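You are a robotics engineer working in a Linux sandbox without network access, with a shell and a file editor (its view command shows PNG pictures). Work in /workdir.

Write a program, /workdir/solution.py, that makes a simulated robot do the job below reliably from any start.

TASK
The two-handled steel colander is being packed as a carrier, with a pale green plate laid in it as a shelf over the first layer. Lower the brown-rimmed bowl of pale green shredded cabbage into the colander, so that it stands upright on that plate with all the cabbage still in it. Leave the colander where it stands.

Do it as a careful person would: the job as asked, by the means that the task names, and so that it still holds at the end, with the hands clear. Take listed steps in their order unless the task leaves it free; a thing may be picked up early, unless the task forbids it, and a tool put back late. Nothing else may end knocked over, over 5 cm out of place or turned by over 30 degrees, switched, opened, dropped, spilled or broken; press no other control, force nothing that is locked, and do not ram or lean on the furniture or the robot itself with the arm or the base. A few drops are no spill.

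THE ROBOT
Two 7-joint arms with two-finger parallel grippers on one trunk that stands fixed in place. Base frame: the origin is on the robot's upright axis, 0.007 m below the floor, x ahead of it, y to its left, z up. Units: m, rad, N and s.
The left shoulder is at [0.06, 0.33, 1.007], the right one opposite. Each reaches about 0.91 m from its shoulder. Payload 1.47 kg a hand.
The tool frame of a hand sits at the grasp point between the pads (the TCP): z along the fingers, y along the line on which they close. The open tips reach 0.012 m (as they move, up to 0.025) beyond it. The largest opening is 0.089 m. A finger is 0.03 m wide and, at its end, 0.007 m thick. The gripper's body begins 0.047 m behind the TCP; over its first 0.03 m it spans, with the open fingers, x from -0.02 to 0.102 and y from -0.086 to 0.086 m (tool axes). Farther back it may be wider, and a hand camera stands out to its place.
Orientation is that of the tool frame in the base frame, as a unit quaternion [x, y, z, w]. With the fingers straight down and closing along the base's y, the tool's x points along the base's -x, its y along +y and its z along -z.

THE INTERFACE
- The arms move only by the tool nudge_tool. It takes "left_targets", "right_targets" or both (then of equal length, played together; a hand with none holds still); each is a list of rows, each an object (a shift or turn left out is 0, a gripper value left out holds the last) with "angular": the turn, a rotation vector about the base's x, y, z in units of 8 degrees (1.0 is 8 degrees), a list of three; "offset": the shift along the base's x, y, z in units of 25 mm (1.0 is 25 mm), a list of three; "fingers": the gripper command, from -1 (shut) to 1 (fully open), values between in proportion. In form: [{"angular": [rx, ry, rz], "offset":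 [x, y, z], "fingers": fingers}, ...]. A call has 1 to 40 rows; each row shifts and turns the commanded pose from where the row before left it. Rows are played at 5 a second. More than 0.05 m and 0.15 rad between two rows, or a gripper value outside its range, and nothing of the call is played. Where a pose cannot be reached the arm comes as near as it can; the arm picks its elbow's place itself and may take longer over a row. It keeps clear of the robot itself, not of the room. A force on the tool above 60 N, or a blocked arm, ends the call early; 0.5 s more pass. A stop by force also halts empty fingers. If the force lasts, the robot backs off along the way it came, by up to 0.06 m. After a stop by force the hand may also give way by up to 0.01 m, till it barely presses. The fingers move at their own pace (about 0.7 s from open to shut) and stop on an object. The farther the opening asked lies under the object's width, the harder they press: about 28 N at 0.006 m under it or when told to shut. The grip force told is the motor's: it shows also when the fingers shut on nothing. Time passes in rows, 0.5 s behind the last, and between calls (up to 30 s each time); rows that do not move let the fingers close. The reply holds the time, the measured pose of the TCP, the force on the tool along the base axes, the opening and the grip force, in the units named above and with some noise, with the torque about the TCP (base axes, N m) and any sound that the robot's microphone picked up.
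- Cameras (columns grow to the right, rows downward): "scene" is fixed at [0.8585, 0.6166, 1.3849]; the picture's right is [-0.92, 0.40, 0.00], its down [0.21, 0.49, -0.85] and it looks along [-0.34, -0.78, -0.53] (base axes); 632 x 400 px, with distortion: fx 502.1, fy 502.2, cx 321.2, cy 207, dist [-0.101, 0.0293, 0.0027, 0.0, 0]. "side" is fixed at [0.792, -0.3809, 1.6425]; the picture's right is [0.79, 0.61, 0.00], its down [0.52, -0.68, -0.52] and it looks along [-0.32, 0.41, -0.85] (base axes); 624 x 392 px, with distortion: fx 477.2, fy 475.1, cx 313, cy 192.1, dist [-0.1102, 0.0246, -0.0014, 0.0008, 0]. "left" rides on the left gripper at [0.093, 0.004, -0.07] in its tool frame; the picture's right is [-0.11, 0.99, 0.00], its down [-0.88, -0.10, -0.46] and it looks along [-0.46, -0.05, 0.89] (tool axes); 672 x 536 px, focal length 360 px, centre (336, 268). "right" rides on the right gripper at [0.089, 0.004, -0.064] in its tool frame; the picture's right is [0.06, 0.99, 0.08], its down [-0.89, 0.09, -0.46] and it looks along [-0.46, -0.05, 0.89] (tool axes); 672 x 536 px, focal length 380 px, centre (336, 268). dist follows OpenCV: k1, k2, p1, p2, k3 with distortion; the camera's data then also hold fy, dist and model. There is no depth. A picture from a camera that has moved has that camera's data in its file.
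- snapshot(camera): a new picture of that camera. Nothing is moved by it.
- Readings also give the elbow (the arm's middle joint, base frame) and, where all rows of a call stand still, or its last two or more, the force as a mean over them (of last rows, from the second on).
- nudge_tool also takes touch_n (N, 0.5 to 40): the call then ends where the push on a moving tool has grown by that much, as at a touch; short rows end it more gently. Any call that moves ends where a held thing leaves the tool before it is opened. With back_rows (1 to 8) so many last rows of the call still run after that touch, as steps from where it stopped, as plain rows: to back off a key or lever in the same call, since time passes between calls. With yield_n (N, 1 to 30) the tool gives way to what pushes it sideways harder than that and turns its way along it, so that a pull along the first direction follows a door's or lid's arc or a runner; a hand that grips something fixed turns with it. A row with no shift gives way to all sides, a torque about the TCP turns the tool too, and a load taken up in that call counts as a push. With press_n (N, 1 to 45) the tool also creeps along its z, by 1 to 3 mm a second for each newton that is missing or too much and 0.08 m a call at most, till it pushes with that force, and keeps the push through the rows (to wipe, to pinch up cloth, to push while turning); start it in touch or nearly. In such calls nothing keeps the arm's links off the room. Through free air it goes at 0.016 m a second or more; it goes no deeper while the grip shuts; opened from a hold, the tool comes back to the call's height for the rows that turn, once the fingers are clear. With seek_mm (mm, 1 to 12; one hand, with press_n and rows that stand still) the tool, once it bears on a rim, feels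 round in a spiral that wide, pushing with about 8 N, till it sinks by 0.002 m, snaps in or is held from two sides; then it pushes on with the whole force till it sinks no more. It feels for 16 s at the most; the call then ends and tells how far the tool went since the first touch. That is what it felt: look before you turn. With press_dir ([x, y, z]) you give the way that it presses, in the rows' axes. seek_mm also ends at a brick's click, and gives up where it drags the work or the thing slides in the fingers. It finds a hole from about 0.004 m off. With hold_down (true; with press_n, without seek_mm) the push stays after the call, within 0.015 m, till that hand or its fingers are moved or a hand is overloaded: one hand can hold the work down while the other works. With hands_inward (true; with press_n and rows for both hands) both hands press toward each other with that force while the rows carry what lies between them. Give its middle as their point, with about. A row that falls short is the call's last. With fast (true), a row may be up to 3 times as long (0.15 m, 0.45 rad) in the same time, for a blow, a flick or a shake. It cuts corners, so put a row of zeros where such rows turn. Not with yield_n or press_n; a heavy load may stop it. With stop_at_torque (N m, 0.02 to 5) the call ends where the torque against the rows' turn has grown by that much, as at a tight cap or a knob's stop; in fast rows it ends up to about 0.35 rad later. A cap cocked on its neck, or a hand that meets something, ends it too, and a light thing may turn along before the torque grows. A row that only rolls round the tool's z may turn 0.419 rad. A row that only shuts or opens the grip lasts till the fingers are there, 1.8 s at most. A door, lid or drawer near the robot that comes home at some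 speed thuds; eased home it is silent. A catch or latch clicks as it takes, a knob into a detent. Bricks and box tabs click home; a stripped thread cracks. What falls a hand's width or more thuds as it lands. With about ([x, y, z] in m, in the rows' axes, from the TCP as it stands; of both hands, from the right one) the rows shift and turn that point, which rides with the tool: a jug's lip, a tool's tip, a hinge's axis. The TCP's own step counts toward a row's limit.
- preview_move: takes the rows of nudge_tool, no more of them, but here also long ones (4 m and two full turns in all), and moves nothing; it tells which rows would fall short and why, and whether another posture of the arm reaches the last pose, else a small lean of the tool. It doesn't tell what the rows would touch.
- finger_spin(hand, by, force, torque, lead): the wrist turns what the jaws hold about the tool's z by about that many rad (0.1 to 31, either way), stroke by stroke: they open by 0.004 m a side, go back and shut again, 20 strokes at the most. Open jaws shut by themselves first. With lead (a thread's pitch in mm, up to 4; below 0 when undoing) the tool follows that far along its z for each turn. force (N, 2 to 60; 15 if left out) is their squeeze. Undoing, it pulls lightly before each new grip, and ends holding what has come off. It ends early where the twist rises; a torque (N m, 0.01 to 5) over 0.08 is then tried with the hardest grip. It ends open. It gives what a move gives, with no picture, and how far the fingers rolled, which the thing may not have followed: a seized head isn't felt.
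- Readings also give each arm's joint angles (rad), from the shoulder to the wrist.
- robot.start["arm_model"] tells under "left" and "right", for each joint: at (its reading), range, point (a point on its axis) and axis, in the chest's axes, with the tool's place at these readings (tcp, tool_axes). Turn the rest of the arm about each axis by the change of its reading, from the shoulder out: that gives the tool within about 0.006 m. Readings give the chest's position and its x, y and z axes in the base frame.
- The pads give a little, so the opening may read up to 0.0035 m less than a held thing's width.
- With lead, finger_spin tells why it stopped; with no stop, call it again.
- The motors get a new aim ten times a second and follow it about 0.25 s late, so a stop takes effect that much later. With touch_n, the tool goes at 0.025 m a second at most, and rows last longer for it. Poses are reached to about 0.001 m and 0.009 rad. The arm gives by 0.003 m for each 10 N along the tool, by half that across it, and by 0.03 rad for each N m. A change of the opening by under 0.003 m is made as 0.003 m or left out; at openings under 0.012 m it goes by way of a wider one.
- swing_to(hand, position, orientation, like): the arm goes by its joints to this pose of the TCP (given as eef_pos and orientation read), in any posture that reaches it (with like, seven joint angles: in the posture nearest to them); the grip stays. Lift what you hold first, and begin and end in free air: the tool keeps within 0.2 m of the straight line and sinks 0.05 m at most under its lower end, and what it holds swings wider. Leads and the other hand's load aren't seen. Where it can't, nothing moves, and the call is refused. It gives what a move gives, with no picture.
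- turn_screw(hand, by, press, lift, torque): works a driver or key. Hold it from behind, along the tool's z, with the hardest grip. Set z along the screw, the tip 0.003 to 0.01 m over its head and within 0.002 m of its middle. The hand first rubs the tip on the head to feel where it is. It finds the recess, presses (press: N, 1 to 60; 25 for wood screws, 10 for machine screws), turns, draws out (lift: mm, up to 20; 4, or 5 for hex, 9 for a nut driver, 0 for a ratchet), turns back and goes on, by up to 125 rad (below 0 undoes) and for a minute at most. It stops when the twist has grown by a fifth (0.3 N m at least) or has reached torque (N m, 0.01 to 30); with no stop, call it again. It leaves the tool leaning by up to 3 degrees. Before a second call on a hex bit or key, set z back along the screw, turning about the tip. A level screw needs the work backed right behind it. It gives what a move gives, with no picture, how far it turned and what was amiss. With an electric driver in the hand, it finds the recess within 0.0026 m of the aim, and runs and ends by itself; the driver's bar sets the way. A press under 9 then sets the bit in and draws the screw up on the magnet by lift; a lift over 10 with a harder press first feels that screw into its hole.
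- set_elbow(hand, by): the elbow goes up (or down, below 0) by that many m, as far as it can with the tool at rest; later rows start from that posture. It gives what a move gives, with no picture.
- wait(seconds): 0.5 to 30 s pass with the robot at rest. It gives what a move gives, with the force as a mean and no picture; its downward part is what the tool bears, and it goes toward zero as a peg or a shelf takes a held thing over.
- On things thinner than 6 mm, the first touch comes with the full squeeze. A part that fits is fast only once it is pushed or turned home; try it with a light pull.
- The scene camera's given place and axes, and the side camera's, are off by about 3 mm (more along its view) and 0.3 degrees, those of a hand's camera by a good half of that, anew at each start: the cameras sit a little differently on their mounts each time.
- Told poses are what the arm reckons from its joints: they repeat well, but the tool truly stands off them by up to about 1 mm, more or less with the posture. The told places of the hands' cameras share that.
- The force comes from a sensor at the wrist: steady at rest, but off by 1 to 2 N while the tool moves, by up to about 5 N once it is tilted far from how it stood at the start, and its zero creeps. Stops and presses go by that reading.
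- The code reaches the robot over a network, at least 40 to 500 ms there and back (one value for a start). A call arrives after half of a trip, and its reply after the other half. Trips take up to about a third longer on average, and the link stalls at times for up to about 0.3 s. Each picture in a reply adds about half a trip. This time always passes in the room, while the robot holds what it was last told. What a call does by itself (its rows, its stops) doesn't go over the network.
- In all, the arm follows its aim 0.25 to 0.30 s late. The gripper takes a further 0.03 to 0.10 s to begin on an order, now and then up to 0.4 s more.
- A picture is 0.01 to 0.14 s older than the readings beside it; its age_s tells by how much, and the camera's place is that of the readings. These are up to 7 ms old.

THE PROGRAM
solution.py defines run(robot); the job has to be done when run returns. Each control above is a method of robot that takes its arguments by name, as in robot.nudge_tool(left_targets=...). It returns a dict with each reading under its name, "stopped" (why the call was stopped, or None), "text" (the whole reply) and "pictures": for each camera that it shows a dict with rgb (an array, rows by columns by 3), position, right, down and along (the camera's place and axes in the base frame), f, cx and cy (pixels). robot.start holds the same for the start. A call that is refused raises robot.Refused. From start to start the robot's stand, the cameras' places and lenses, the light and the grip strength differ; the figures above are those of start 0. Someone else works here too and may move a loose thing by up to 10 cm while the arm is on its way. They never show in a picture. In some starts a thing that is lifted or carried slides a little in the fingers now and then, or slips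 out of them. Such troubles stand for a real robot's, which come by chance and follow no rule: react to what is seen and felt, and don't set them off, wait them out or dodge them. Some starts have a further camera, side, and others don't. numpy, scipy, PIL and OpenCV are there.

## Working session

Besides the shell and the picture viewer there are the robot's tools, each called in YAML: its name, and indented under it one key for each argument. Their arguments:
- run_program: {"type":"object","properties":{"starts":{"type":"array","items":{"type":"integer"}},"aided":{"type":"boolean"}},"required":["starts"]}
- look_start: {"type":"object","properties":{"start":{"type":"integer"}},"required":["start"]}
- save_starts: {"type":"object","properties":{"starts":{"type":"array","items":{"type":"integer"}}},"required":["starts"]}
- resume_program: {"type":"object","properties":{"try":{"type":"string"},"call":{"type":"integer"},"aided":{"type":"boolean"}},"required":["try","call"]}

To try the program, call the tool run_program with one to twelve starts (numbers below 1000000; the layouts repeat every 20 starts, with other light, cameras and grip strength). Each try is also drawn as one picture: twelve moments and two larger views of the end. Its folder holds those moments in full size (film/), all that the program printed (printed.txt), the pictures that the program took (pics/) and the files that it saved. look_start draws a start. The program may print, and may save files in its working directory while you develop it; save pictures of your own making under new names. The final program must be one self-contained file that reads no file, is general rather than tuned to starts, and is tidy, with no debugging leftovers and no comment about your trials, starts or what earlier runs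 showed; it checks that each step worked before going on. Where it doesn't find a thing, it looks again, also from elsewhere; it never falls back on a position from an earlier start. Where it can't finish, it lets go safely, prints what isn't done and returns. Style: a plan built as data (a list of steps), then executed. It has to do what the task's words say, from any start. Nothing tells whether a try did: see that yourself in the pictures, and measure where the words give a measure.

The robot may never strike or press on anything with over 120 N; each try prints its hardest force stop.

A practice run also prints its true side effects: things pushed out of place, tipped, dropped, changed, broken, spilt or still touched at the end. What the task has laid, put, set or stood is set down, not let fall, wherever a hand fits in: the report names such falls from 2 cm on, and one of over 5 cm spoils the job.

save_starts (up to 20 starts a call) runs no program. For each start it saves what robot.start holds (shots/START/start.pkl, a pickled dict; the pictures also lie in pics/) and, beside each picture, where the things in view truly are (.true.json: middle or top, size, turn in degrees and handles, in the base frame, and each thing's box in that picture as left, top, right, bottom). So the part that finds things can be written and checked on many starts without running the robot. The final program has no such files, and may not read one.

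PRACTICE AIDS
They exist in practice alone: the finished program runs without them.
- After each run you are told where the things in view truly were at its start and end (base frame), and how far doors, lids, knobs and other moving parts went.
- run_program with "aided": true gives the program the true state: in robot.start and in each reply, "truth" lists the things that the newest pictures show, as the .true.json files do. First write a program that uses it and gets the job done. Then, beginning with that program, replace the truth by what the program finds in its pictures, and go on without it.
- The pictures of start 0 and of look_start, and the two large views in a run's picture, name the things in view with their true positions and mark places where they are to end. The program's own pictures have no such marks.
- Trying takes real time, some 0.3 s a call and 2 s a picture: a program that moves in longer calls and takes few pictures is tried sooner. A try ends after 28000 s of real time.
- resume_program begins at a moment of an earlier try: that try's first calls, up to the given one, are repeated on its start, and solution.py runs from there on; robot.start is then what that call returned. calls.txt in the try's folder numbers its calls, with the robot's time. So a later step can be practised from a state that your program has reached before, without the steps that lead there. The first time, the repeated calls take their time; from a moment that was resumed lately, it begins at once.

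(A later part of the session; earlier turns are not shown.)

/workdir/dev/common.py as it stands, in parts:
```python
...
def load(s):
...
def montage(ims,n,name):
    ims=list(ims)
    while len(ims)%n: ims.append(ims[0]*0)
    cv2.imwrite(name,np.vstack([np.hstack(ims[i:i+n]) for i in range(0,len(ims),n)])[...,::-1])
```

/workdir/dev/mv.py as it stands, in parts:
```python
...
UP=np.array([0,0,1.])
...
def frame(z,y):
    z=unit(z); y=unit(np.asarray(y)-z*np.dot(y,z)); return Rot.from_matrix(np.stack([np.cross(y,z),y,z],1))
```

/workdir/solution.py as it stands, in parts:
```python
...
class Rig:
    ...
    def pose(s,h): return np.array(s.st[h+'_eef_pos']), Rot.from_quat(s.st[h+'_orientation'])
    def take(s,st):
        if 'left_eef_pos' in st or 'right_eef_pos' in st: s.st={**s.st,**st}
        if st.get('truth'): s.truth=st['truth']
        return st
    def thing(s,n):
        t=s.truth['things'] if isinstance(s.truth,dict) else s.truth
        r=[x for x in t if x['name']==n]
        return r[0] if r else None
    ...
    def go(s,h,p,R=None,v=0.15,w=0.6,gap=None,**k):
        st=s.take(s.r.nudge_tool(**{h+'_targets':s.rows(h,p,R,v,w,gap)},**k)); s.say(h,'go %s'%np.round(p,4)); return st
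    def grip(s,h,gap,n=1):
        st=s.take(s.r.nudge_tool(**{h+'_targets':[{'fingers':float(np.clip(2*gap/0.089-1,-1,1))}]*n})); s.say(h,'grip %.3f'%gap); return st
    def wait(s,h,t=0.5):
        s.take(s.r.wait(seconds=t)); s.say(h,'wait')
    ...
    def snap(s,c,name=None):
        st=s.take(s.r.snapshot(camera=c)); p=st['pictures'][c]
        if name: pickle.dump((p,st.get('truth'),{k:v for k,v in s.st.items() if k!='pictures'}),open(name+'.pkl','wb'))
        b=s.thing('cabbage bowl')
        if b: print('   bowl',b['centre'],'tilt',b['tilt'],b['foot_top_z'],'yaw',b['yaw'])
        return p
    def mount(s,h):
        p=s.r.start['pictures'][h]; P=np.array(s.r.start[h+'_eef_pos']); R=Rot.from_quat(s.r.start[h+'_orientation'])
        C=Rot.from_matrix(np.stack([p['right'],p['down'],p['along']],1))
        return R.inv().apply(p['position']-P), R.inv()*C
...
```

View /workdir/dev/z.png

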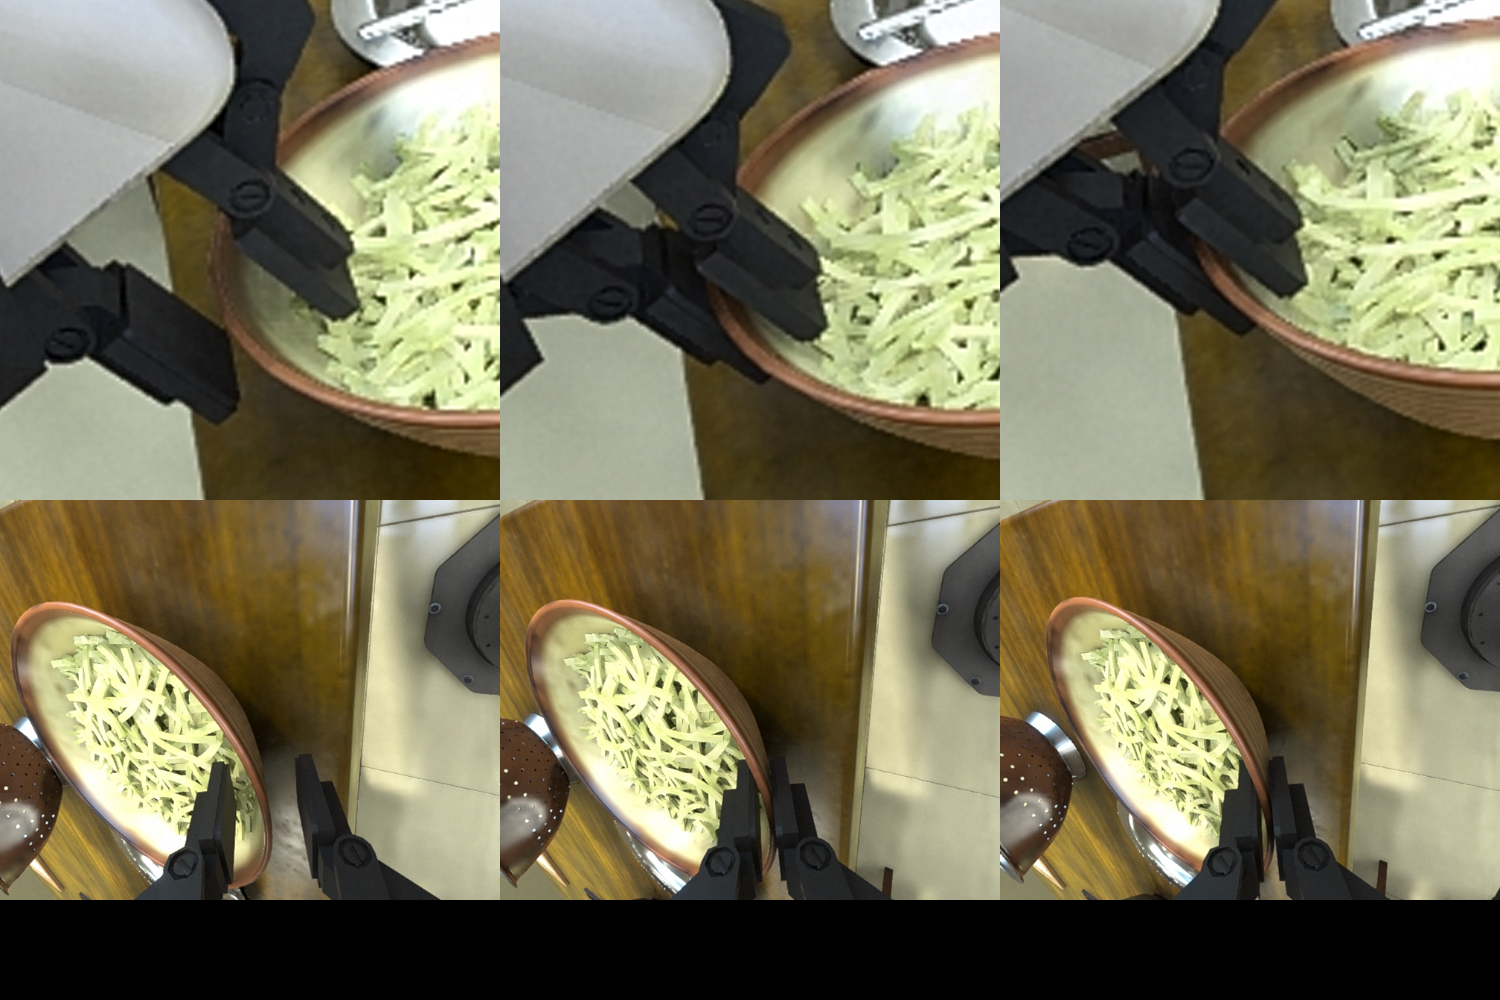

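save_starts:
  starts: [20,21,22,23,24,25,26,27,28,29,30,31,32,33,34,35,36,37,38,39]

```text
shots/20: start.pkl, pics/000_scene.true.json, pics/000_right.true.json, pics/000_left.true.json, pics/000_side.true.json
shots/21: start.pkl, pics/000_scene.true.json, pics/000_right.true.json, pics/000_left.true.json, pics/000_side.true.json
shots/22: start.pkl, pics/000_scene.true.json, pics/000_right.true.json, pics/000_left.true.json, pics/000_side.true.json
shots/23: start.pkl, pics/000_scene.true.json, pics/000_right.true.json, pics/000_left.true.json, pics/000_side.true.json
shots/24: start.pkl, pics/000_scene.true.json, pics/000_right.true.json, pics/000_left.true.json, pics/000_side.true.json
shots/25: start.pkl, pics/000_scene.true.json, pics/000_right.true.json, pics/000_left.true.json, pics/000_side.true.json
shots/26: start.pkl, pics/000_scene.true.json, pics/000_right.true.json, pics/000_left.true.json, pics/000_side.true.json
shots/27: start.pkl, pics/000_scene.true.json, pics/000_right.true.json, pics/000_left.true.json, pics/000_side.true.json
shots/28: start.pkl, pics/000_scene.true.json, pics/000_right.true.json, pics/000_left.true.json, pics/000_side.true.json
shots/29: start.pkl, pics/000_scene.true.json, pics/000_right.true.json, pics/000_left.true.json, pics/000_side.true.json
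shots/30: start.pkl, pics/000_scene.true.json, pics/000_right.true.json, pics/000_left.true.json, pics/000_side.true.json
shots/31: start.pkl, pics/000_scene.true.json, pics/000_right.true.json, pics/000_left.true.json, pics/000_side.true.json
shots/32: start.pkl, pics/000_scene.true.json, pics/000_right.true.json, pics/000_left.true.json, pics/000_side.true.json
shots/33: start.pkl, pics/000_scene.true.json, pics/000_right.true.json, pics/000_left.true.json, pics/000_side.true.json
shots/34: start.pkl, pics/000_scene.true.json, pics/000_right.true.json, pics/000_left.true.json, pics/000_side.true.json
shots/35: start.pkl, pics/000_scene.true.json, pics/000_right.true.json, pics/000_left.true.json, pics/000_side.true.json
shots/36: start.pkl, pics/000_scene.true.json, pics/000_right.true.json, pics/000_left.true.json, pics/000_side.true.json
shots/37: start.pkl, pics/000_scene.true.json, pics/000_right.true.json, pics/000_left.true.json, pics/000_side.true.json
shots/38: start.pkl, pics/000_scene.true.json, pics/000_right.true.json, pics/000_left.true.json, pics/000_side.true.json
shots/39: start.pkl, pics/000_scene.true.json, pics/000_right.true.json, pics/000_left.true.json, pics/000_side.true.json
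```

save_starts:
  starts: [40,41,42,43,44,45,46,47,48,49,50,51,52,53,54,55,56,57,58,59]

```text
shots/40: start.pkl, pics/000_scene.true.json, pics/000_right.true.json, pics/000_left.true.json, pics/000_side.true.json
shots/41: start.pkl, pics/000_scene.true.json, pics/000_right.true.json, pics/000_left.true.json, pics/000_side.true.json
shots/42: start.pkl, pics/000_scene.true.json, pics/000_right.true.json, pics/000_left.true.json, pics/000_side.true.json
shots/43: start.pkl, pics/000_scene.true.json, pics/000_right.true.json, pics/000_left.true.json, pics/000_side.true.json
shots/44: start.pkl, pics/000_scene.true.json, pics/000_right.true.json, pics/000_left.true.json, pics/000_side.true.json
shots/45: start.pkl, pics/000_scene.true.json, pics/000_right.true.json, pics/000_left.true.json, pics/000_side.true.json
shots/46: start.pkl, pics/000_scene.true.json, pics/000_right.true.json, pics/000_left.true.json, pics/000_side.true.json
shots/47: start.pkl, pics/000_scene.true.json, pics/000_right.true.json, pics/000_left.true.json, pics/000_side.true.json
shots/48: start.pkl, pics/000_scene.true.json, pics/000_right.true.json, pics/000_left.true.json, pics/000_side.true.json
shots/49: start.pkl, pics/000_scene.true.json, pics/000_right.true.json, pics/000_left.true.json, pics/000_side.true.json
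shots/50: start.pkl, pics/000_scene.true.json, pics/000_right.true.json, pics/000_left.true.json, pics/000_side.true.json
shots/51: start.pkl, pics/000_scene.true.json, pics/000_right.true.json, pics/000_left.true.json, pics/000_side.true.json
shots/52: start.pkl, pics/000_scene.true.json, pics/000_right.true.json, pics/000_left.true.json, pics/000_side.true.json
shots/53: start.pkl, pics/000_scene.true.json, pics/000_right.true.json, pics/000_left.true.json, pics/000_side.true.json
shots/54: start.pkl, pics/000_scene.true.json, pics/000_right.true.json, pics/000_left.true.json, pics/000_side.true.json
shots/55: start.pkl, pics/000_scene.true.json, pics/000_right.true.json, pics/000_left.true.json, pics/000_side.true.json
shots/56: start.pkl, pics/000_scene.true.json, pics/000_right.true.json, pics/000_left.true.json, pics/000_side.true.json
shots/57: start.pkl, pics/000_scene.true.json, pics/000_right.true.json, pics/000_left.true.json, pics/000_side.true.json
shots/58: start.pkl, pics/000_scene.true.json, pics/000_right.true.json, pics/000_left.true.json, pics/000_side.true.json
shots/59: start.pkl, pics/000_scene.true.json, pics/000_right.true.json, pics/000_left.true.json, pics/000_side.true.json
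```

```bash
cd /workdir/dev; python3 -c "
from common import *
for l in range(20):
  for s in (l,l+20,l+40):
    st,T=load(s); b=T['cabbage bowl'][0]; p=T['side plate'][0]; c=T.get('colander',[None])[0]
    print(s,len(st['pictures']),b['centre'],b['size'][0],p['centre'],p['size'][0],c and (c['size'][1],c['yaw']))
"
```

```text
0 4 [0.407, -0.071, 0.801] 0.176 [0.719, 0.051, 0.829] 0.179 (0.236, 79.0)
20 4 [0.407, -0.07, 0.801] 0.176 [0.719, 0.051, 0.829] 0.179 (0.236, 79.0)
40 4 [0.507, -0.069, 0.801] 0.176 [0.818, 0.057, 0.829] 0.179 None
1 4 [0.409, -0.074, 0.784] 0.176 [0.717, 0.061, 0.812] 0.179 (0.236, 99.0)
21 4 [0.409, -0.074, 0.784] 0.176 [0.718, 0.06, 0.812] 0.179 (0.236, 99.0)
41 4 [0.409, -0.074, 0.784] 0.176 [0.718, 0.06, 0.812] 0.179 (0.236, 99.0)
2 4 [0.433, -0.056, 0.8] 0.176 [0.727, 0.072, 0.828] 0.179 None
22 4 [0.433, -0.056, 0.8] 0.176 [0.723, 0.069, 0.828] 0.179 None
42 4 [0.433, -0.056, 0.8] 0.176 [0.724, 0.07, 0.828] 0.179 None
3 4 [0.334, -0.028, 0.785] 0.176 [0.629, 0.072, 0.813] 0.179 (0.236, 78.0)
23 4 [0.334, -0.028, 0.785] 0.176 [0.628, 0.073, 0.813] 0.179 (0.236, 78.0)
43 4 [0.334, -0.028, 0.785] 0.176 [0.628, 0.073, 0.813] 0.179 (0.236, 78.0)
4 4 [0.382, -0.074, 0.803] 0.176 [0.67, 0.072, 0.831] 0.179 (0.236, 92.0)
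24 4 [0.382, -0.074, 0.803] 0.176 [0.67, 0.072, 0.831] 0.179 (0.236, 92.0)
44 4 [0.382, -0.074, 0.803] 0.176 [0.67, 0.072, 0.831] 0.179 (0.236, 92.0)
5 4 [0.306, -0.052, 0.785] 0.176 [0.63, 0.059, 0.813] 0.179 (0.236, 80.0)
25 4 [0.306, -0.052, 0.785] 0.176 [0.63, 0.059, 0.813] 0.179 (0.236, 80.0)
45 4 [0.306, -0.052, 0.785] 0.176 [0.63, 0.059, 0.813] 0.179 (0.236, 80.0)
6 4 [0.312, 0.001, 0.79] 0.176 [0.619, 0.129, 0.818] 0.179 (0.236, 85.0)
26 4 [0.312, 0.001, 0.79] 0.176 [0.614, 0.126, 0.818] 0.179 (0.236, 85.0)
46 4 [0.312, 0.001, 0.79] 0.176 [0.613, 0.126, 0.818] 0.179 (0.236, 85.0)
7 4 [0.4, -0.025, 0.797] 0.176 [0.721, 0.064, 0.825] 0.179 (0.236, 89.0)
27 4 [0.4, -0.025, 0.797] 0.176 [0.721, 0.062, 0.825] 0.179 None
47 4 [0.694, 0.173, 0.797] 0.176 [0.781, -0.144, 0.825] 0.179 (0.236, -1.0)
8 4 [0.503, 0.071, 0.798] 0.176 [0.818, -0.063, 0.826] 0.179 None
28 4 [0.503, 0.071, 0.798] 0.176 [0.818, -0.063, 0.826] 0.179 None
48 4 [0.503, 0.071, 0.798] 0.176 [0.818, -0.063, 0.826] 0.179 None
9 4 [0.479, -0.08, 0.788] 0.176 [0.788, 0.056, 0.816] 0.179 (0.236, 104.0)
29 4 [0.479, -0.08, 0.788] 0.176 [0.788, 0.056, 0.816] 0.179 (0.236, 104.0)
49 4 [0.479, -0.08, 0.788] 0.176 [0.788, 0.056, 0.816] 0.179 None
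10 4 [0.388, -0.05, 0.802] 0.176 [0.695, 0.081, 0.83] 0.179 (0.236, 82.0)
30 4 [0.388, -0.05, 0.802] 0.176 [0.695, 0.077, 0.83] 0.179 (0.236, 82.0)
50 4 [0.388, -0.05, 0.802] 0.176 [0.695, 0.077, 0.83] 0.179 None
11 4 [0.543, -0.079, 0.798] 0.176 [0.826, 0.085, 0.826] 0.179 None
31 4 [0.643, 0.148, 0.798] 0.176 [0.804, -0.132, 0.826] 0.179 None
51 4 [0.643, 0.148, 0.798] 0.176 [0.804, -0.132, 0.826] 0.179 None
12 4 [0.723, 0.146, 0.8] 0.176 [0.81, -0.155, 0.828] 0.179 None
32 4 [0.723, 0.146, 0.8] 0.176 [0.81, -0.155, 0.828] 0.179 (0.236, -14.0)
52 4 [0.723, 0.146, 0.8] 0.176 [0.81, -0.155, 0.828] 0.179 None
13 4 [0.384, -0.069, 0.794] 0.176 [0.684, 0.066, 0.822] 0.179 (0.236, 101.0)
33 4 [0.384, -0.069, 0.794] 0.176 [0.684, 0.066, 0.822] 0.179 (0.236, 101.0)
53 4 [0.484, -0.063, 0.794] 0.176 [0.782, 0.068, 0.822] 0.179 None
14 4 [0.331, -0.111, 0.795] 0.176 [0.653, -0.024, 0.822] 0.179 (0.236, 70.0)
34 4 [0.331, -0.111, 0.795] 0.176 [0.653, -0.024, 0.822] 0.179 (0.236, 70.0)
54 4 [0.331, -0.111, 0.795] 0.176 [0.653, -0.024, 0.822] 0.179 (0.236, 70.0)
15 4 [0.476, -0.078, 0.787] 0.176 [0.782, 0.069, 0.815] 0.179 None
35 4 [0.476, -0.078, 0.787] 0.176 [0.78, 0.068, 0.815] 0.179 None
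55 4 [0.476, -0.078, 0.787] 0.176 [0.781, 0.068, 0.815] 0.179 None
16 4 [0.326, -0.118, 0.795] 0.176 [0.639, 0.004, 0.823] 0.179 (0.236, 100.0)
36 4 [0.326, -0.118, 0.795] 0.176 [0.643, 0.008, 0.823] 0.179 (0.236, 100.0)
56 4 [0.326, -0.118, 0.795] 0.176 [0.639, 0.004, 0.823] 0.179 (0.236, 100.0)
17 4 [0.435, -0.083, 0.802] 0.176 [0.725, 0.08, 0.83] 0.179 None
37 4 [0.435, -0.084, 0.802] 0.176 [0.72, 0.08, 0.83] 0.179 None
57 4 [0.435, -0.084, 0.802] 0.176 [0.725, 0.08, 0.83] 0.179 None
18 4 [0.341, -0.098, 0.8] 0.176 [0.644, 0.013, 0.828] 0.179 (0.236, 101.0)
38 4 [0.341, -0.098, 0.8] 0.176 [0.645, 0.013, 0.828] 0.179 None
58 4 [0.341, -0.098, 0.8] 0.176 [0.645, 0.013, 0.828] 0.179 (0.236, 101.0)
19 4 [0.45, -0.08, 0.789] 0.176 [0.735, 0.066, 0.817] 0.179 (0.236, 112.0)
39 4 [0.45, -0.08, 0.789] 0.176 [0.735, 0.066, 0.817] 0.179 None
59 4 [0.45, -0.08, 0.789] 0.176 [0.735, 0.066, 0.817] 0.179 None
```

```bash
cd /workdir; cat > dev/kin.py <<'E'

class Arm:
    def __init__(self, start, hand):
        model = start["arm_model"][hand]
        chest, axes = np.array(start["chest position"]), np.array(start["chest axes"])
        self.home = np.array(model["at"])
        self.limits = np.array(model["range"])
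        self.points = chest + np.array(model["point"]) @ axes
        self.axes = np.array(model["axis"]) @ axes
        self.tcp = chest + np.array(model["tcp"]) @ axes
        self.tool = Rot.from_quat(start[hand + "_orientation"])
        self.shoulder = self.points[0]

    def forward(self, q):
        turns = Rot.from_rotvec(self.axes * (q - self.home)[:, None]).as_matrix()
        turn, shift, points, axes = np.eye(3), np.zeros(3), [], []
        for own, point, axis in zip(turns, self.points, self.axes):
            points.append(turn @ point + shift)
            axes.append(turn @ axis)
            turn = turn @ own
            shift = points[-1] - turn @ point
        return turn @ self.tcp + shift, Rot.from_matrix(turn) * self.tool, np.array(points), np.array(axes)

    def solve(self, position, rotation):
        q = self.home.copy()
        q[0], q[2] = q[0] + q[2], 0.0
        free = [0, 1, 3, 4, 5]
        aim = rotation.apply(UP)
        for _ in range(40):
            tcp, tool, points, axes = self.forward(q)
            along = tool.apply(UP)
            error = np.r_[position - tcp, 0.3 * (aim - along)]
            if np.linalg.norm(error) < 5e-4:
                q[6] = wrap(q[6] + (rotation * tool.inv()).as_rotvec() @ axes[6])
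                return q
            jac = np.hstack([np.cross(axes, tcp - points), 0.3 * np.cross(axes, along)])[free].T
            step = np.linalg.solve(jac.T @ jac + 1e-4 * np.eye(5), jac.T @ error)
            q[free] += step / max(1.0, np.abs(step).max() / 0.3)
        return None
def wrap(a): return (a+np.pi)%(2*np.pi)-np.pi
def heading(a): return np.array([np.cos(a),np.sin(a),0.])
E
cd dev; cat mv.py kin.py > lib0.py; python3 -c "
from lib0 import *
from common import load
import time
np.set_printoptions(precision=2,suppress=True)
a=np.radians(35)
for s in (5,11,12):
  st,T=load(s)
  for h in ('right','left'):
    A=Arm(st,h); print(s,h)
    for az in range(60,301,30):
      u=heading(np.radians(az)); R=frame(-u*np.sin(a)-UP*np.cos(a),u); o=[]
      for n,dz in (('cabbage bowl',.033),('cabbage bowl',.19),('side plate',0.066)):
        q=A.solve(np.array(T[n][0]['centre'])+UP*dz+u*.085,R); o.append(None if q is None else q[[1,3,4,5,6]])
      print('  ',az,*o)
"
```

```text
5 right
   60 [ 0.63  1.61 -0.07  1.52 -1.67] [ 0.48  1.38 -0.07  1.89 -1.69] None
   90 [ 0.52  1.79 -0.26  1.4  -1.91] [ 0.35  1.58 -0.26  1.77 -2.  ] None
   120 [ 0.33  2.1  -0.47  1.19 -2.11] [ 0.1   1.93 -0.42  1.57 -2.27] None
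   150 [ 0.08  2.47 -0.73  0.95 -2.27] [-0.22  2.31 -0.58  1.34 -2.55] [ 0.67  1.46 -0.72  1.04 -2.91]
   180 [-0.22  2.84 -1.1   0.67 -2.46] [-0.65  2.69 -0.69  1.1  -2.97] [ 0.39  1.94 -0.91  0.52  3.06]
   210 [-0.45  3.05 -1.81  0.18 -2.64] [-1.15  3.02 -0.47  0.81  2.44] [ 0.31  2.18 -0.5   0.04  2.1 ]
   240 [-0.41  2.99  2.21  0.07 -0.72] [-1.24  3.07  0.31  0.76  1.02] [0.35 2.02 0.94 0.37 0.22]
   270 [-0.3   2.91  1.2   0.59 -0.61] [-0.76  2.78  0.69  1.04 -0.03] [ 0.57  1.63  0.77  0.88 -0.15]
   300 [ 0.02  2.56  0.8   0.89 -0.83] [-0.31  2.4   0.61  1.29 -0.51] [ 1.09  0.7   0.59  1.52 -0.33]
5 left
   60 [0.14 2.42 0.93 0.79 2.46] [-0.18  2.3   0.69  1.12  2.81] [0.92 0.98 0.55 1.52 2.62]
   90 [-0.09  2.72  1.47  0.41  2.59] [-0.55  2.68  0.72  0.73 -2.93] [0.48 1.74 0.75 0.98 2.82]
   120 [-0.06  3.04 -0.21 -0.45 -1.51] [-0.76  2.91  0.1   0.39 -1.72] [0.23 2.16 1.   0.49 3.11]
   150 [-0.11  2.74 -1.61  0.33  0.55] [-0.61  2.74 -0.68  0.65 -0.37] [ 0.16  2.37  0.79 -0.01 -2.35]
   180 [ 0.09  2.49 -1.01  0.73  0.66] [-0.25  2.38 -0.71  1.06  0.26] [ 0.19  2.24 -1.06  0.34 -0.1 ]
   210 [ 0.36  2.08 -0.66  1.06  0.81] [ 0.12  1.94 -0.56  1.39  0.6 ] [ 0.39  1.9  -0.83  0.83  0.25]
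   240 [ 0.62  1.64 -0.41  1.37  1.  ] [ 0.45  1.44 -0.4   1.71  0.87] [ 0.76  1.28 -0.61  1.33  0.47]
   270 [ 0.85  1.23 -0.22  1.64  1.24] [ 0.78  0.91 -0.23  2.02  1.16] None
   300 [ 0.98  0.99 -0.02  1.78  1.54] None None
11 right
   60 None None None
   90 [ 0.94  1.06 -0.42  1.6  -2.27] [ 0.94  0.61 -0.46  2.01 -2.45] None
   120 [ 0.57  1.72 -0.63  1.16 -2.47] [ 0.39  1.54 -0.57  1.47 -2.66] None
   150 [ 0.28  2.2  -0.95  0.76 -2.64] [ 0.01  2.08 -0.71  1.04 -2.97] None
   180 [ 0.1   2.47 -1.44  0.32 -2.79] [-0.28  2.46 -0.7   0.58  2.75] [ 0.95  1.03 -0.53  0.71  2.51]
   210 [ 0.1   2.74 -0.25 -0.31  1.7 ] [-0.38  2.62  0.1   0.29  1.43] [0.83 1.3  0.05 0.4  1.5 ]
   240 [ 0.11  2.45  1.34  0.4  -0.37] [-0.24  2.4   0.73  0.66  0.26] [0.99 0.95 0.54 0.78 0.58]
   270 [ 0.32  2.12  0.88  0.83 -0.53] [ 0.07  2.    0.69  1.12 -0.23] None
   300 [ 0.62  1.62  0.59  1.23 -0.71] [ 0.46  1.43  0.55  1.54 -0.53] None
11 left
   60 [0.74 1.44 0.67 1.16 2.65] [0.59 1.25 0.61 1.44 2.84] None
   90 [0.44 1.98 0.96 0.68 2.84] [ 0.19  1.88  0.71  0.93 -3.12] None
   120 [0.3  2.22 1.38 0.2  3.04] [-0.04  2.23  0.59  0.45 -2.48] [ 0.8   1.26  0.68  0.81 -2.9 ]
   150 [ 0.31  2.22 -1.52  0.05  0.03] [-0.07  2.3  -0.38  0.33 -1.03] [ 0.61  1.65  0.46  0.31 -2.21]
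   180 [ 0.37  2.09 -1.09  0.53  0.24] [ 0.1   2.01 -0.72  0.77 -0.17] [ 0.62  1.61 -0.57  0.39 -0.74]
   210 [ 0.63  1.64 -0.75  1.    0.43] [ 0.45  1.49 -0.64  1.27  0.21] [ 0.87  1.12 -0.67  0.93 -0.18]
   240 [ 1.12  0.76 -0.53  1.58  0.58] None None
   270 None None None
   300 None None None
12 right
   60 None None None
   90 None None None
   120 None None None
   150 None None [ 0.68  1.44 -0.73  0.77  2.99]
   180 [ 0.87  1.32 -0.74  0.63  2.88] [ 0.69  1.18 -0.55  0.89  2.63] [ 0.51  1.8  -0.56  0.28  2.32]
   210 [ 0.74  1.63 -0.33  0.17  1.98] [ 0.51  1.53 -0.15  0.49  1.8 ] [0.52 1.77 0.63 0.33 0.69]
   240 [0.79 1.47 0.73 0.43 0.47] [0.59 1.38 0.47 0.69 0.75] [0.72 1.37 0.71 0.85 0.11]
   270 [1.14 0.8  0.66 1.05 0.1 ] None None
   300 None None None
12 left
   60 None None None
   90 [0.87 1.24 0.67 1.16 2.79] [0.75 1.01 0.61 1.45 2.99] None
   120 [0.54 1.83 0.94 0.63 2.99] [ 0.31  1.73  0.69  0.87 -2.98] [ 1.08  0.81  0.47  0.78 -2.41]
   150 [ 0.43  2.06  1.19  0.14 -2.94] [ 0.11  2.07  0.46  0.41 -2.25] [ 0.92  1.13 -0.07  0.48 -1.46]
   180 [ 0.43  2.06 -1.19  0.15 -0.18] [ 0.12  2.06 -0.48  0.42 -0.85] [ 1.23  0.53 -0.48  0.96 -0.66]
   210 [ 0.54  1.82 -0.93  0.64  0.16] [ 0.32  1.71 -0.69  0.89 -0.15] None
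   240 [ 0.88  1.21 -0.67  1.18  0.36] [ 0.77  0.97 -0.61  1.47  0.16] None
   270 None None None
   300 None None None
```

```bash
cd /workdir; cat > dev/aided1.py <<'E'

LEAN=np.radians(34)
def grip_rot(az,flip,lean=LEAN):
    u=heading(az); return frame(-u*np.sin(lean)-UP*np.cos(lean),flip*u)
def strain(q):
    if q is None: return np.inf
    over=lambda v: max(0.0,v)
    return (over(q[3]-2.45)/.2)**2+(over(1.25-q[3])/.3)**2+(over(.55-q[5])/.2)**2+(over(abs(q[4])-1.1)/.3)**2+(over(abs(q[6])-2.2)/.25)**2
def skeleton(arm,q):
    tcp,tool,pts,_=arm.forward(q)
    return np.array([pts[3],(pts[3]+pts[5])/2,pts[5],pts[6],(pts[6]+tcp)/2,tcp,tcp+tool.apply([.08,0,-.07])])
def choose(arms,bowl,col,handle):
    out=[]
    for h,arm in arms.items():
        for flip in (1,-1):
            azs=np.radians(np.arange(90,286,15)); tab=[]
            for az in azs:
                R=grip_rot(az,flip); u=heading(az)
                qs=[arm.solve(c+u*.085+UP*dz,R) for c,dz in((bowl,0),(bowl,.16),(col,.1),(col,0))]
                tab.append(qs)
            for i,a in enumerate(azs):
                R=grip_rot(a,flip); cam=bowl+heading(a)*.085+R.apply([.09,0,-.06])
                near=max(0,.21-np.linalg.norm((cam-col)[:2]))/.02
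                for j,b in enumerate(azs):
                    qs=tab[i][:2]+tab[j][2:]
                    c=sum(map(strain,qs))
                    if not np.isfinite(c) or abs(qs[1][6]-qs[2][6])>2.5: continue
                    off=abs(wrap(2*(b-handle)))/2
                    c+=near**2+((a-b)/1.0)**2+(max(0,np.radians(50)-off)/np.radians(8))**2
                    out.append((c,h,flip,a,b,qs))
    out.sort(key=lambda t:t[0]); return out
def lookout(g,arm,h,target,busy):
    mp,_=g.mount(h); best=None
    for d in (.25,.33,.41,.5):
        for az in np.radians(np.arange(90,271,15)):
            u=heading(az); cam=target+u*d+UP*.36
            R=frame(-u*np.sin(np.arctan2(d,.36)-.28)-UP*np.cos(np.arctan2(d,.36)-.28),np.cross(u,UP))
            p=cam-R.apply(mp); q=arm.solve(p,R)
            if q is None: continue
            gap=np.linalg.norm(skeleton(arm,q)[:,None]-busy,axis=2).min()
            c=strain(q)*.3+(max(0,.28-gap)/.03)**2+d/.1
            if best is None or c<best[0]: best=(c,p,R,q,gap,d,np.degrees(az))
    print('lookout',best[0],best[3:]); return best[1:4]
def run(robot):
    g=Rig(robot); arms={h:Arm(robot.start,h) for h in('left','right')}
    old=g.say
    def say(h,tag):
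        old(h,tag); b=g.thing('cabbage bowl'); p=g.thing('side plate')
        print('      ',b and (b['centre'],b['tilt'],b['yaw']),p and (p['centre'],p['tilt']),[l for l in g.st['text'].split('\n') if not l.startswith(('left_','right_','chest','left joints','right joints'))])
    g.say=say
    def bowl(): return np.array(g.thing('cabbage bowl')['centre'])+UP*.0335
    def colander():
        c=g.thing('colander') or g.thing('side plate'); return np.array(c['centre'])+UP*.0625
    def snaps(tag,cams):
        for c in cams: g.snap(c,tag+'_'+c)
    def swing(h,p,R,q):
        g.take(robot.swing_to(hand=h,position=list(p),orientation=list(R.as_quat()),like=list(q))); g.say(h,'swing'); print(np.round(q,2),g.st[h+'_joint angles'])
    B,C=bowl(),colander(); c=g.thing('colander')
    handle=np.radians(c['yaw']) if c else np.arctan2(*(C-B)[1::-1])+np.radians(67)
    cost,h,flip,a,b,qs=choose(arms,B,C,handle)[0]; o='left' if h=='right' else 'right'
    print('PLAN',cost,h,flip,np.degrees([a,b]),np.round(qs,2))
    busy=np.vstack([skeleton(arms[h],q) for q in qs])
    swing(o,*lookout(g,arms[o],o,(B+C)/2,busy))
    snaps('a',[o]); B=bowl()
    R=grip_rot(a,flip); u=heading(a); z=R.apply(UP)
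    at=lambda: B+u*.0875+UP*0.001
    p=at()-z*.06+UP*.1; swing(h,p,R,arms[h].solve(p,R))
    snaps('b',[h,'scene',o]); B=bowl()
    g.go(h,at()-z*.05,R,gap=.024); snaps('c',[h,o])
    if np.linalg.norm(bowl()-B)>.003:
        print('MOVED'); B=bowl(); g.go(h,at()-z*.05,R); snaps('c2',[h,o])
    g.go(h,at(),R,v=.03,touch_n=4); g.wait(h); snaps('d',[h,o])
    g.grip(h,0); g.wait(h)
    p,_=g.pose(h); g.go(h,p+UP*.015,v=.02); g.wait(h); snaps('e',[h,o])
    p,_=g.pose(h); p[2]=C[2]+.067+.025; g.go(h,p,v=.08); snaps('f',[h,o]); C=colander()
    R2=grip_rot(b,flip); u2=heading(b); q=C+u2*(.0875-.006); q[2]=p[2]
    g.go(h,q,R2,v=.1,w=.4); g.wait(h); snaps('g',[h,'scene',o])
    q[2]=C[2]+.025; g.go(h,q,R2,v=.025,touch_n=4); g.wait(h); snaps('h',[h,o])
    q[2]=C[2]-.01; g.go(h,q,R2,v=.008,touch_n=3); g.wait(h); snaps('i',[h,o])
    g.grip(h,.014); g.wait(h)
    p,_=g.pose(h); g.go(h,p-R2.apply(UP)*.04,v=.02); g.go(h,p-R2.apply(UP)*.08+UP*.08,v=.1); snaps('j',[h,'scene',o])
E
cat dev/lib0.py dev/aided1.py > solution.py
```

```text
(no output)
```

run_program:
  starts: [0,12]
  aided: true

```text
start 0: the program ran to its end; ended at 51 s after 42 calls; force stops 0; side effects: none; picture: runs/005_start0/film.png
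truly, at the start (base frame, m): cabbage bowl middle [0.407, -0.071, 0.801], turned 106.0 degrees; side plate middle [0.719, 0.051, 0.829], turned -46.0 degrees; serving spoon middle [0.454, 0.14, 0.784], turned 19.0 degrees; steel plate middle [0.481, 0.137, 0.782], turned 61.0 degrees; serving spoon middle [0.47, 0.093, 0.784], turned 18.0 degrees; steel plate middle [0.481, 0.137, 0.778], turned 61.0 degrees; shredded cabbage middle [0.394, -0.116, 0.799], turned 106.0 degrees; shredded cabbage middle [0.37, -0.094, 0.799], turned 106.0 degrees; shredded cabbage middle [0.443, -0.103, 0.8], turned 107.0 degrees; shredded cabbage middle [0.361, -0.05, 0.8], turned 106.0 degrees; shredded cabbage middle [0.407, -0.071, 0.799], turned 106.0 degrees; shredded cabbage middle [0.451, -0.071, 0.8], turned 107.0 degrees; shredded cabbage middle [0.394, -0.03, 0.8], turned 106.0 degrees; shredded cabbage middle [0.433, -0.03, 0.799], turned 106.0 degrees; colander middle [0.719, 0.051, 0.829], turned 79.0 degrees; rice paper bowl middle [0.621, 0.422, 0.8], turned 91.0 degrees
truly, at the end (base frame, m): cabbage bowl middle [0.725, 0.052, 0.859], turned 106.0 degrees; side plate middle [0.719, 0.051, 0.828], turned -46.0 degrees; shredded cabbage middle [0.689, 0.029, 0.857], turned 106.0 degrees; shredded cabbage middle [0.681, 0.073, 0.858], turned 105.0 degrees; shredded cabbage middle [0.713, 0.006, 0.857], turned 107.0 degrees; shredded cabbage middle [0.726, 0.051, 0.857], turned 106.0 degrees; shredded cabbage middle [0.713, 0.092, 0.858], turned 106.0 degrees; shredded cabbage middle [0.762, 0.02, 0.858], turned 107.0 degrees; shredded cabbage middle [0.752, 0.092, 0.857], turned 106.0 degrees; shredded cabbage middle [0.769, 0.051, 0.858], turned 107.0 degrees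; colander middle [0.719, 0.051, 0.829], turned 79.0 degrees; serving spoon middle [0.47, 0.093, 0.784], turned 18.0 degrees; steel plate middle [0.481, 0.137, 0.782], turned 61.0 degrees; serving spoon middle [0.454, 0.14, 0.784], turned 19.0 degrees; steel plate middle [0.481, 0.137, 0.778], turned 61.0 degrees
aw 106.0
   bowl [0.724, 0.053, 0.946] tilt 1 [0.911, 0.982] yaw 106.0
   bowl [0.724, 0.053, 0.946] tilt 1 [0.911, 0.982] yaw 106.0
go [0.6403 0.0299 0.9165] | t 35.2 [0.6407, 0.0296, 0.9166] F [-0.6, 0.2, -4.2] M [-0.11, 0.28, -0.06] gap 0.006 27.3 None None
       ([0.724, 0.052, 0.879], 1, 106.0) ([0.719, 0.051, 0.829], 0) ['clock: 35.2']
wait | t 36.3 [0.6406, 0.0296, 0.9165] F [-0.5, 0.0, -4.0] M [-0.09, 0.3, -0.03] gap 0.006 27.8 None None
       ([0.724, 0.052, 0.879], 1, 106.0) ([0.719, 0.051, 0.829], 0) ['clock: 36.3']
   bowl [0.724, 0.052, 0.879] tilt 1 [0.844, 0.915] yaw 106.0
   bowl [0.724, 0.052, 0.879] tilt 1 [0.844, 0.915] yaw 106.0
go [0.6403 0.0299 0.8815] | t 40.8 [0.641, 0.0299, 0.8939] F [-0.8, 0.2, -3.6] M [-0.08, 0.15, -0.06] gap 0.006 27.5 stopped in row 17 (left hand): the force on the tool changed by as much as was asked; the commanded pose now lies on the row's line, as far along as the tool got None
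       ([0.725, 0.052, 0.859], 0, 106.0) ([0.719, 0.051, 0.829], 0) ['clock: 40.8', "stopped in row 17 (left hand): the force on the tool changed by as much as was asked; the commanded pose now lies on the row's line, as far along as the tool got"]
wait | t 41.9 [0.6408, 0.0291, 0.8947] F [-0.6, 0.2, -2.7] M [-0.09, 0.12, -0.07] gap 0.006 27.6 None None
       ([0.725, 0.052, 0.859], 0, 106.0) ([0.719, 0.051, 0.829], 0) ['clock: 41.9']
   bowl [0.725, 0.052, 0.859] tilt 1 [0.824, 0.893] yaw 106.0
   bowl [0.725, 0.052, 0.859] tilt 1 [0.824, 0.893] yaw 106.0
grip 0.014 | t 44.6 [0.6412, 0.0292, 0.8937] F [-0.3, 0.1, 0.2] M [0.0, -0.06, -0.04] gap 0.0139 0.0 None None
       ([0.725, 0.052, 0.859], 0, 106.0) ([0.719, 0.051, 0.828], 0) ['clock: 44.6']
wait | t 45.7 [0.6412, 0.0292, 0.8937] F [-0.4, 0.0, 0.3] M [0.0, -0.06, -0.04] gap 0.0139 0.0 None None
       ([0.725, 0.052, 0.859], 0, 106.0) ([0.719, 0.051, 0.828], 0) ['clock: 45.7']
go [0.6196 0.0234 0.9269] | t 48.4 [0.6188, 0.0229, 0.9266] F [-0.6, 0.3, 0.1] M [-0.02, -0.08, -0.07] gap 0.0139 0.1 None None
       ([0.725, 0.052, 0.859], 0, 106.0) ([0.719, 0.051, 0.828], 0) ['clock: 48.4']
go [0.598  0.0176 1.04  ] | t 50.4 [0.5978, 0.0177, 1.0399] F [-0.8, 0.1, 0.0] M [0.01, -0.12, -0.06] gap 0.0139 0.1 None None
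       ([0.725, 0.052, 0.859], 0, 106.0) ([0.719, 0.051, 0.828], 0) ['clock: 50.4']
   bowl [0.725, 0.052, 0.859] tilt 0 [0.825, 0.892] yaw 106.0
   bowl [0.725, 0.052, 0.859] tilt 0 [0.825, 0.892] yaw 106.0
   bowl [0.725, 0.052, 0.859] tilt 0 [0.825, 0.892] yaw 106.0

start 12: the program ran to its end; ended at 53 s after 42 calls; force stops 0; side effects: none; picture: runs/005_start12/film.png
truly, at the start (base frame, m): cabbage bowl middle [0.723, 0.146, 0.8], turned -8.0 degrees; side plate middle [0.81, -0.155, 0.828], turned -71.0 degrees
truly, at the end (base frame, m): cabbage bowl middle [0.807, -0.154, 0.858], turned 23.0 degrees; side plate middle [0.81, -0.155, 0.828], turned -71.0 degrees; shredded cabbage middle [0.78, -0.194, 0.857], turned 24.0 degrees; shredded cabbage middle [0.761, -0.147, 0.856], turned 24.0 degrees; shredded cabbage middle [0.812, -0.198, 0.857], turned 24.0 degrees; shredded cabbage middle [0.808, -0.155, 0.857], turned 23.0 degrees; shredded cabbage middle [0.78, -0.12, 0.857], turned 21.0 degrees; shredded cabbage middle [0.851, -0.177, 0.857], turned 22.0 degrees; shredded cabbage middle [0.824, -0.109, 0.856], turned 21.0 degrees; shredded cabbage middle [0.847, -0.139, 0.857], turned 22.0 degrees; colander middle [0.806, -0.158, 0.829], turned -14.0 degrees; serving spoon middle [0.902, 0.033, 0.783], turned -6.0 degrees
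9, -0.157, 0.945] tilt 2 [0.908, 0.982] yaw 22.0
   bowl [0.809, -0.157, 0.945] tilt 2 [0.908, 0.982] yaw 22.0
go [ 0.7484 -0.2156  0.9165] | t 36.4 [0.7495, -0.2154, 0.9161] F [0.0, -0.4, -4.5] M [-0.21, 0.25, 0.06] gap 0.0061 20.4 None None
       ([0.809, -0.155, 0.879], 2, 23.0) ([0.81, -0.155, 0.828], 0) ['clock: 36.4']
wait | t 37.5 [0.7495, -0.2153, 0.9163] F [0.1, -0.4, -4.6] M [-0.2, 0.26, 0.07] gap 0.0061 20.5 None None
       ([0.809, -0.154, 0.879], 2, 23.0) ([0.81, -0.155, 0.828], 0) ['clock: 37.5']
   bowl [0.809, -0.154, 0.879] tilt 2 [0.842, 0.916] yaw 23.0
   bowl [0.809, -0.154, 0.879] tilt 2 [0.842, 0.916] yaw 23.0
go [ 0.7484 -0.2156  0.8815] | t 42.3 [0.7474, -0.2154, 0.8931] F [0.2, -0.1, -3.3] M [-0.11, 0.13, 0.03] gap 0.0058 20.7 stopped in row 17 (right hand): the force on the tool changed by as much as was asked; the commanded pose now lies on the row's line, as far along as the tool got None
       ([0.807, -0.154, 0.858], 0, 23.0) ([0.81, -0.155, 0.828], 0) ['clock: 42.3', "stopped in row 17 (right hand): the force on the tool changed by as much as was asked; the commanded pose now lies on the row's line, as far along as the tool got"]
wait | t 43.5 [0.7476, -0.2154, 0.8936] F [0.1, -0.3, -2.5] M [-0.02, 0.08, 0.04] gap 0.0058 20.1 None None
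       ([0.807, -0.154, 0.858], 1, 23.0) ([0.81, -0.155, 0.828], 0) ['clock: 43.5']
   bowl [0.807, -0.154, 0.858] tilt 1 [0.824, 0.893] yaw 23.0
   bowl [0.807, -0.154, 0.858] tilt 1 [0.824, 0.893] yaw 23.0
grip 0.014 | t 46.0 [0.7476, -0.2154, 0.8927] F [0.1, -0.3, -0.1] M [0.06, 0.0, 0.07] gap 0.0141 0.1 None None
       ([0.807, -0.154, 0.858], 0, 23.0) ([0.81, -0.155, 0.828], 0) ['clock: 46.0']
wait | t 47.3 [0.7476, -0.2154, 0.8928] F [0.2, -0.4, -0.2] M [0.07, 0.01, 0.07] gap 0.0141 0.1 None None
       ([0.807, -0.154, 0.858], 0, 23.0) ([0.81, -0.155, 0.828], 0) ['clock: 47.3']
go [ 0.7318 -0.2312  0.926 ] | t 50.0 [0.7313, -0.2315, 0.9262] F [0.1, -0.2, -0.2] M [0.06, -0.02, 0.04] gap 0.0141 0.0 None None
       ([0.807, -0.154, 0.858], 0, 23.0) ([0.81, -0.155, 0.828], 0) ['clock: 50.0']
go [ 0.716  -0.247   1.0391] | t 51.9 [0.7147, -0.2473, 1.0392] F [-0.1, -0.4, -0.3] M [0.08, -0.04, 0.06] gap 0.0141 0.1 None None
       ([0.807, -0.154, 0.858], 0, 23.0) ([0.81, -0.155, 0.828], 0) ['clock: 51.9']
   bowl [0.807, -0.154, 0.858] tilt 0 [0.824, 0.892] yaw 23.0
   bowl [0.807, -0.154, 0.858] tilt 0 [0.824, 0.892] yaw 23.0
   bowl [0.807, -0.154, 0.858] tilt 0 [0.824, 0.892] yaw 23.0
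```

```bash
cd /workdir; ls runs; grep -v '^   bowl' runs/003*/printed.txt | cut -c1-190 | head -48
```

```text
002_start0
005_start0
005_start12grep: runs/003*/printed.txt: No such file or directory
```

```bash
cd /workdir; grep -v '^   bowl' runs/005_start12/printed.txt | cut -c1-170 | head -32; cd dev; python3 -c "
from common import *
ims=[]
for n in ['a_right','b_left','c_left','e_left','g_left','h_left','g_right','i_right','j_left']:
    p,_,_=pickle.load(open(f'../runs/005_start0/{n}.pkl','rb')); im=cv2.resize(p['rgb'],(500,400),interpolation=cv2.INTER_AREA); cv2.putText(im,n,(5,25),0,.8,(255,0,0),2); ims.append(im)
montage(ims,3,'z.png')
"
```

```text
PLAN 2.9976232349667766 right 1 [195. 225.] [[ 0.68  0.78  0.    1.5  -0.66  0.38  2.55]
 [ 0.71  0.57  0.    1.4  -0.4   0.67  2.28]
 [ 0.08  0.48  0.    1.52  0.56  0.76  0.53]
 [ 0.1   0.59  0.    1.61  0.71  0.57  0.35]]
lookout 5.632917587468845 (array([-0.29758943, -0.00862683,  0.        ,  1.50044052,  0.64902541,
        1.49367788,  1.79739457]), np.float64(0.2561331646688976), 0.5, np.float64(119.99999999999999))
swing | t 2.5 [0.576, 0.3345, 1.2229] F [0.6, 0.1, 0.1] M [-0.01, 0.07, -0.05] gap 0.089 0.2 None None
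       ([0.723, 0.146, 0.8], 0, -8.0) ([0.81, -0.155, 0.828], 0) ['clock: 2.5']
[-0.3  -0.01  0.    1.5   0.65  1.49  1.8 ] [-0.478, -0.009, 0.183, 1.496, 0.649, 1.494, 1.803]
swing | t 9.0 [0.6066, 0.1147, 0.9842] F [0.0, -0.3, 0.1] M [0.04, 0.0, 0.04] gap 0.089 0.1 None None
       ([0.723, 0.146, 0.8], 0, -8.0) ([0.81, -0.155, 0.828], 0) ['clock: 9.0']
[ 0.73  0.46  0.    1.59 -0.46  0.6   2.36] [0.771, 0.457, -0.047, 1.59, -0.428, 0.599, 2.339]
go [0.6115 0.1161 0.876 ] | t 11.4 [0.6109, 0.1162, 0.8761] F [0.2, 0.1, 0.3] M [0.01, 0.01, 0.01] gap 0.024 0.0 None None
       ([0.723, 0.146, 0.8], 0, -8.0) ([0.81, -0.155, 0.828], 0) ['clock: 11.4']
go [0.6385 0.1234 0.8345] | t 14.7 [0.6393, 0.1238, 0.835] F [0.1, 0.1, -0.2] M [0.02, -0.02, 0.02] gap 0.024 0.1 None None
       ([0.723, 0.146, 0.8], 0, -8.0) ([0.81, -0.155, 0.828], 0) ['clock: 14.7']
wait | t 15.9 [0.639, 0.1237, 0.8345] F [0.0, 0.1, -0.1] M [0.02, -0.02, 0.01] gap 0.024 0.1 None None
       ([0.723, 0.146, 0.8], 0, -8.0) ([0.81, -0.155, 0.828], 0) ['clock: 15.9']
grip 0.000 | t 17.8 [0.6392, 0.1235, 0.8347] F [0.3, -0.6, 0.1] M [0.09, -0.04, 0.02] gap 0.0058 20.4 None None
       ([0.722, 0.146, 0.8], 0, -7.0) ([0.81, -0.155, 0.828], 0) ['clock: 17.8']
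wait | t 19.0 [0.6392, 0.1236, 0.8347] F [0.5, -0.7, 0.2] M [0.08, -0.05, 0.0] gap 0.0058 20.8 None None
       ([0.722, 0.146, 0.8], 0, -7.0) ([0.81, -0.155, 0.828], 0) ['clock: 19.0']
go [0.6392 0.1236 0.8497] | t 20.6 [0.6384, 0.1235, 0.8499] F [0.3, 0.1, -4.4] M [-0.1, 0.36, 0.01] gap 0.0061 20.5 None None
       ([0.721, 0.146, 0.813], 2, -7.0) ([0.81, -0.155, 0.828], 0) ['clock: 20.6']
wait | t 21.8 [0.6382, 0.123, 0.8498] F [0.2, 0.1, -4.7] M [-0.1, 0.37, 0.02] gap 0.0061 20.3 None None
       ([0.721, 0.145, 0.813], 2, -7.0) ([0.81, -0.155, 0.828], 0) ['clock: 21.8']
go [0.6382 0.123  0.9825] | t 25.6 [0.6388, 0.1238, 0.9817] F [-0.1, -0.1, -4.5] M [-0.06, 0.34, 0.03] gap 0.0061 20.6 None None
       ([0.722, 0.146, 0.945], 2, -7.0) ([0.81, -0.155, 0.828], 0) ['clock: 25.6']
go [ 0.7484 -0.2156  0.9825] | t 30.7 [0.7486, -0.2171, 0.9818] F [-0.1, -0.6, -4.7] M [-0.2, 0.24, 0.05] gap 0.0061 20.6 None None
       ([0.809, -0.157, 0.945], 2, 22.0) ([0.81, -0.155, 0.828], 0) ['clock: 30.7']
wait | t 31.9 [0.7486, -0.2174, 0.9819] F [-0.1, -0.3, -4.7] M [-0.21, 0.24, 0.04] gap 0.0061 20.4 None None
       ([0.809, -0.157, 0.945], 2, 22.0) ([0.81, -0.155, 0.828], 0) ['clock: 31.9']
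```

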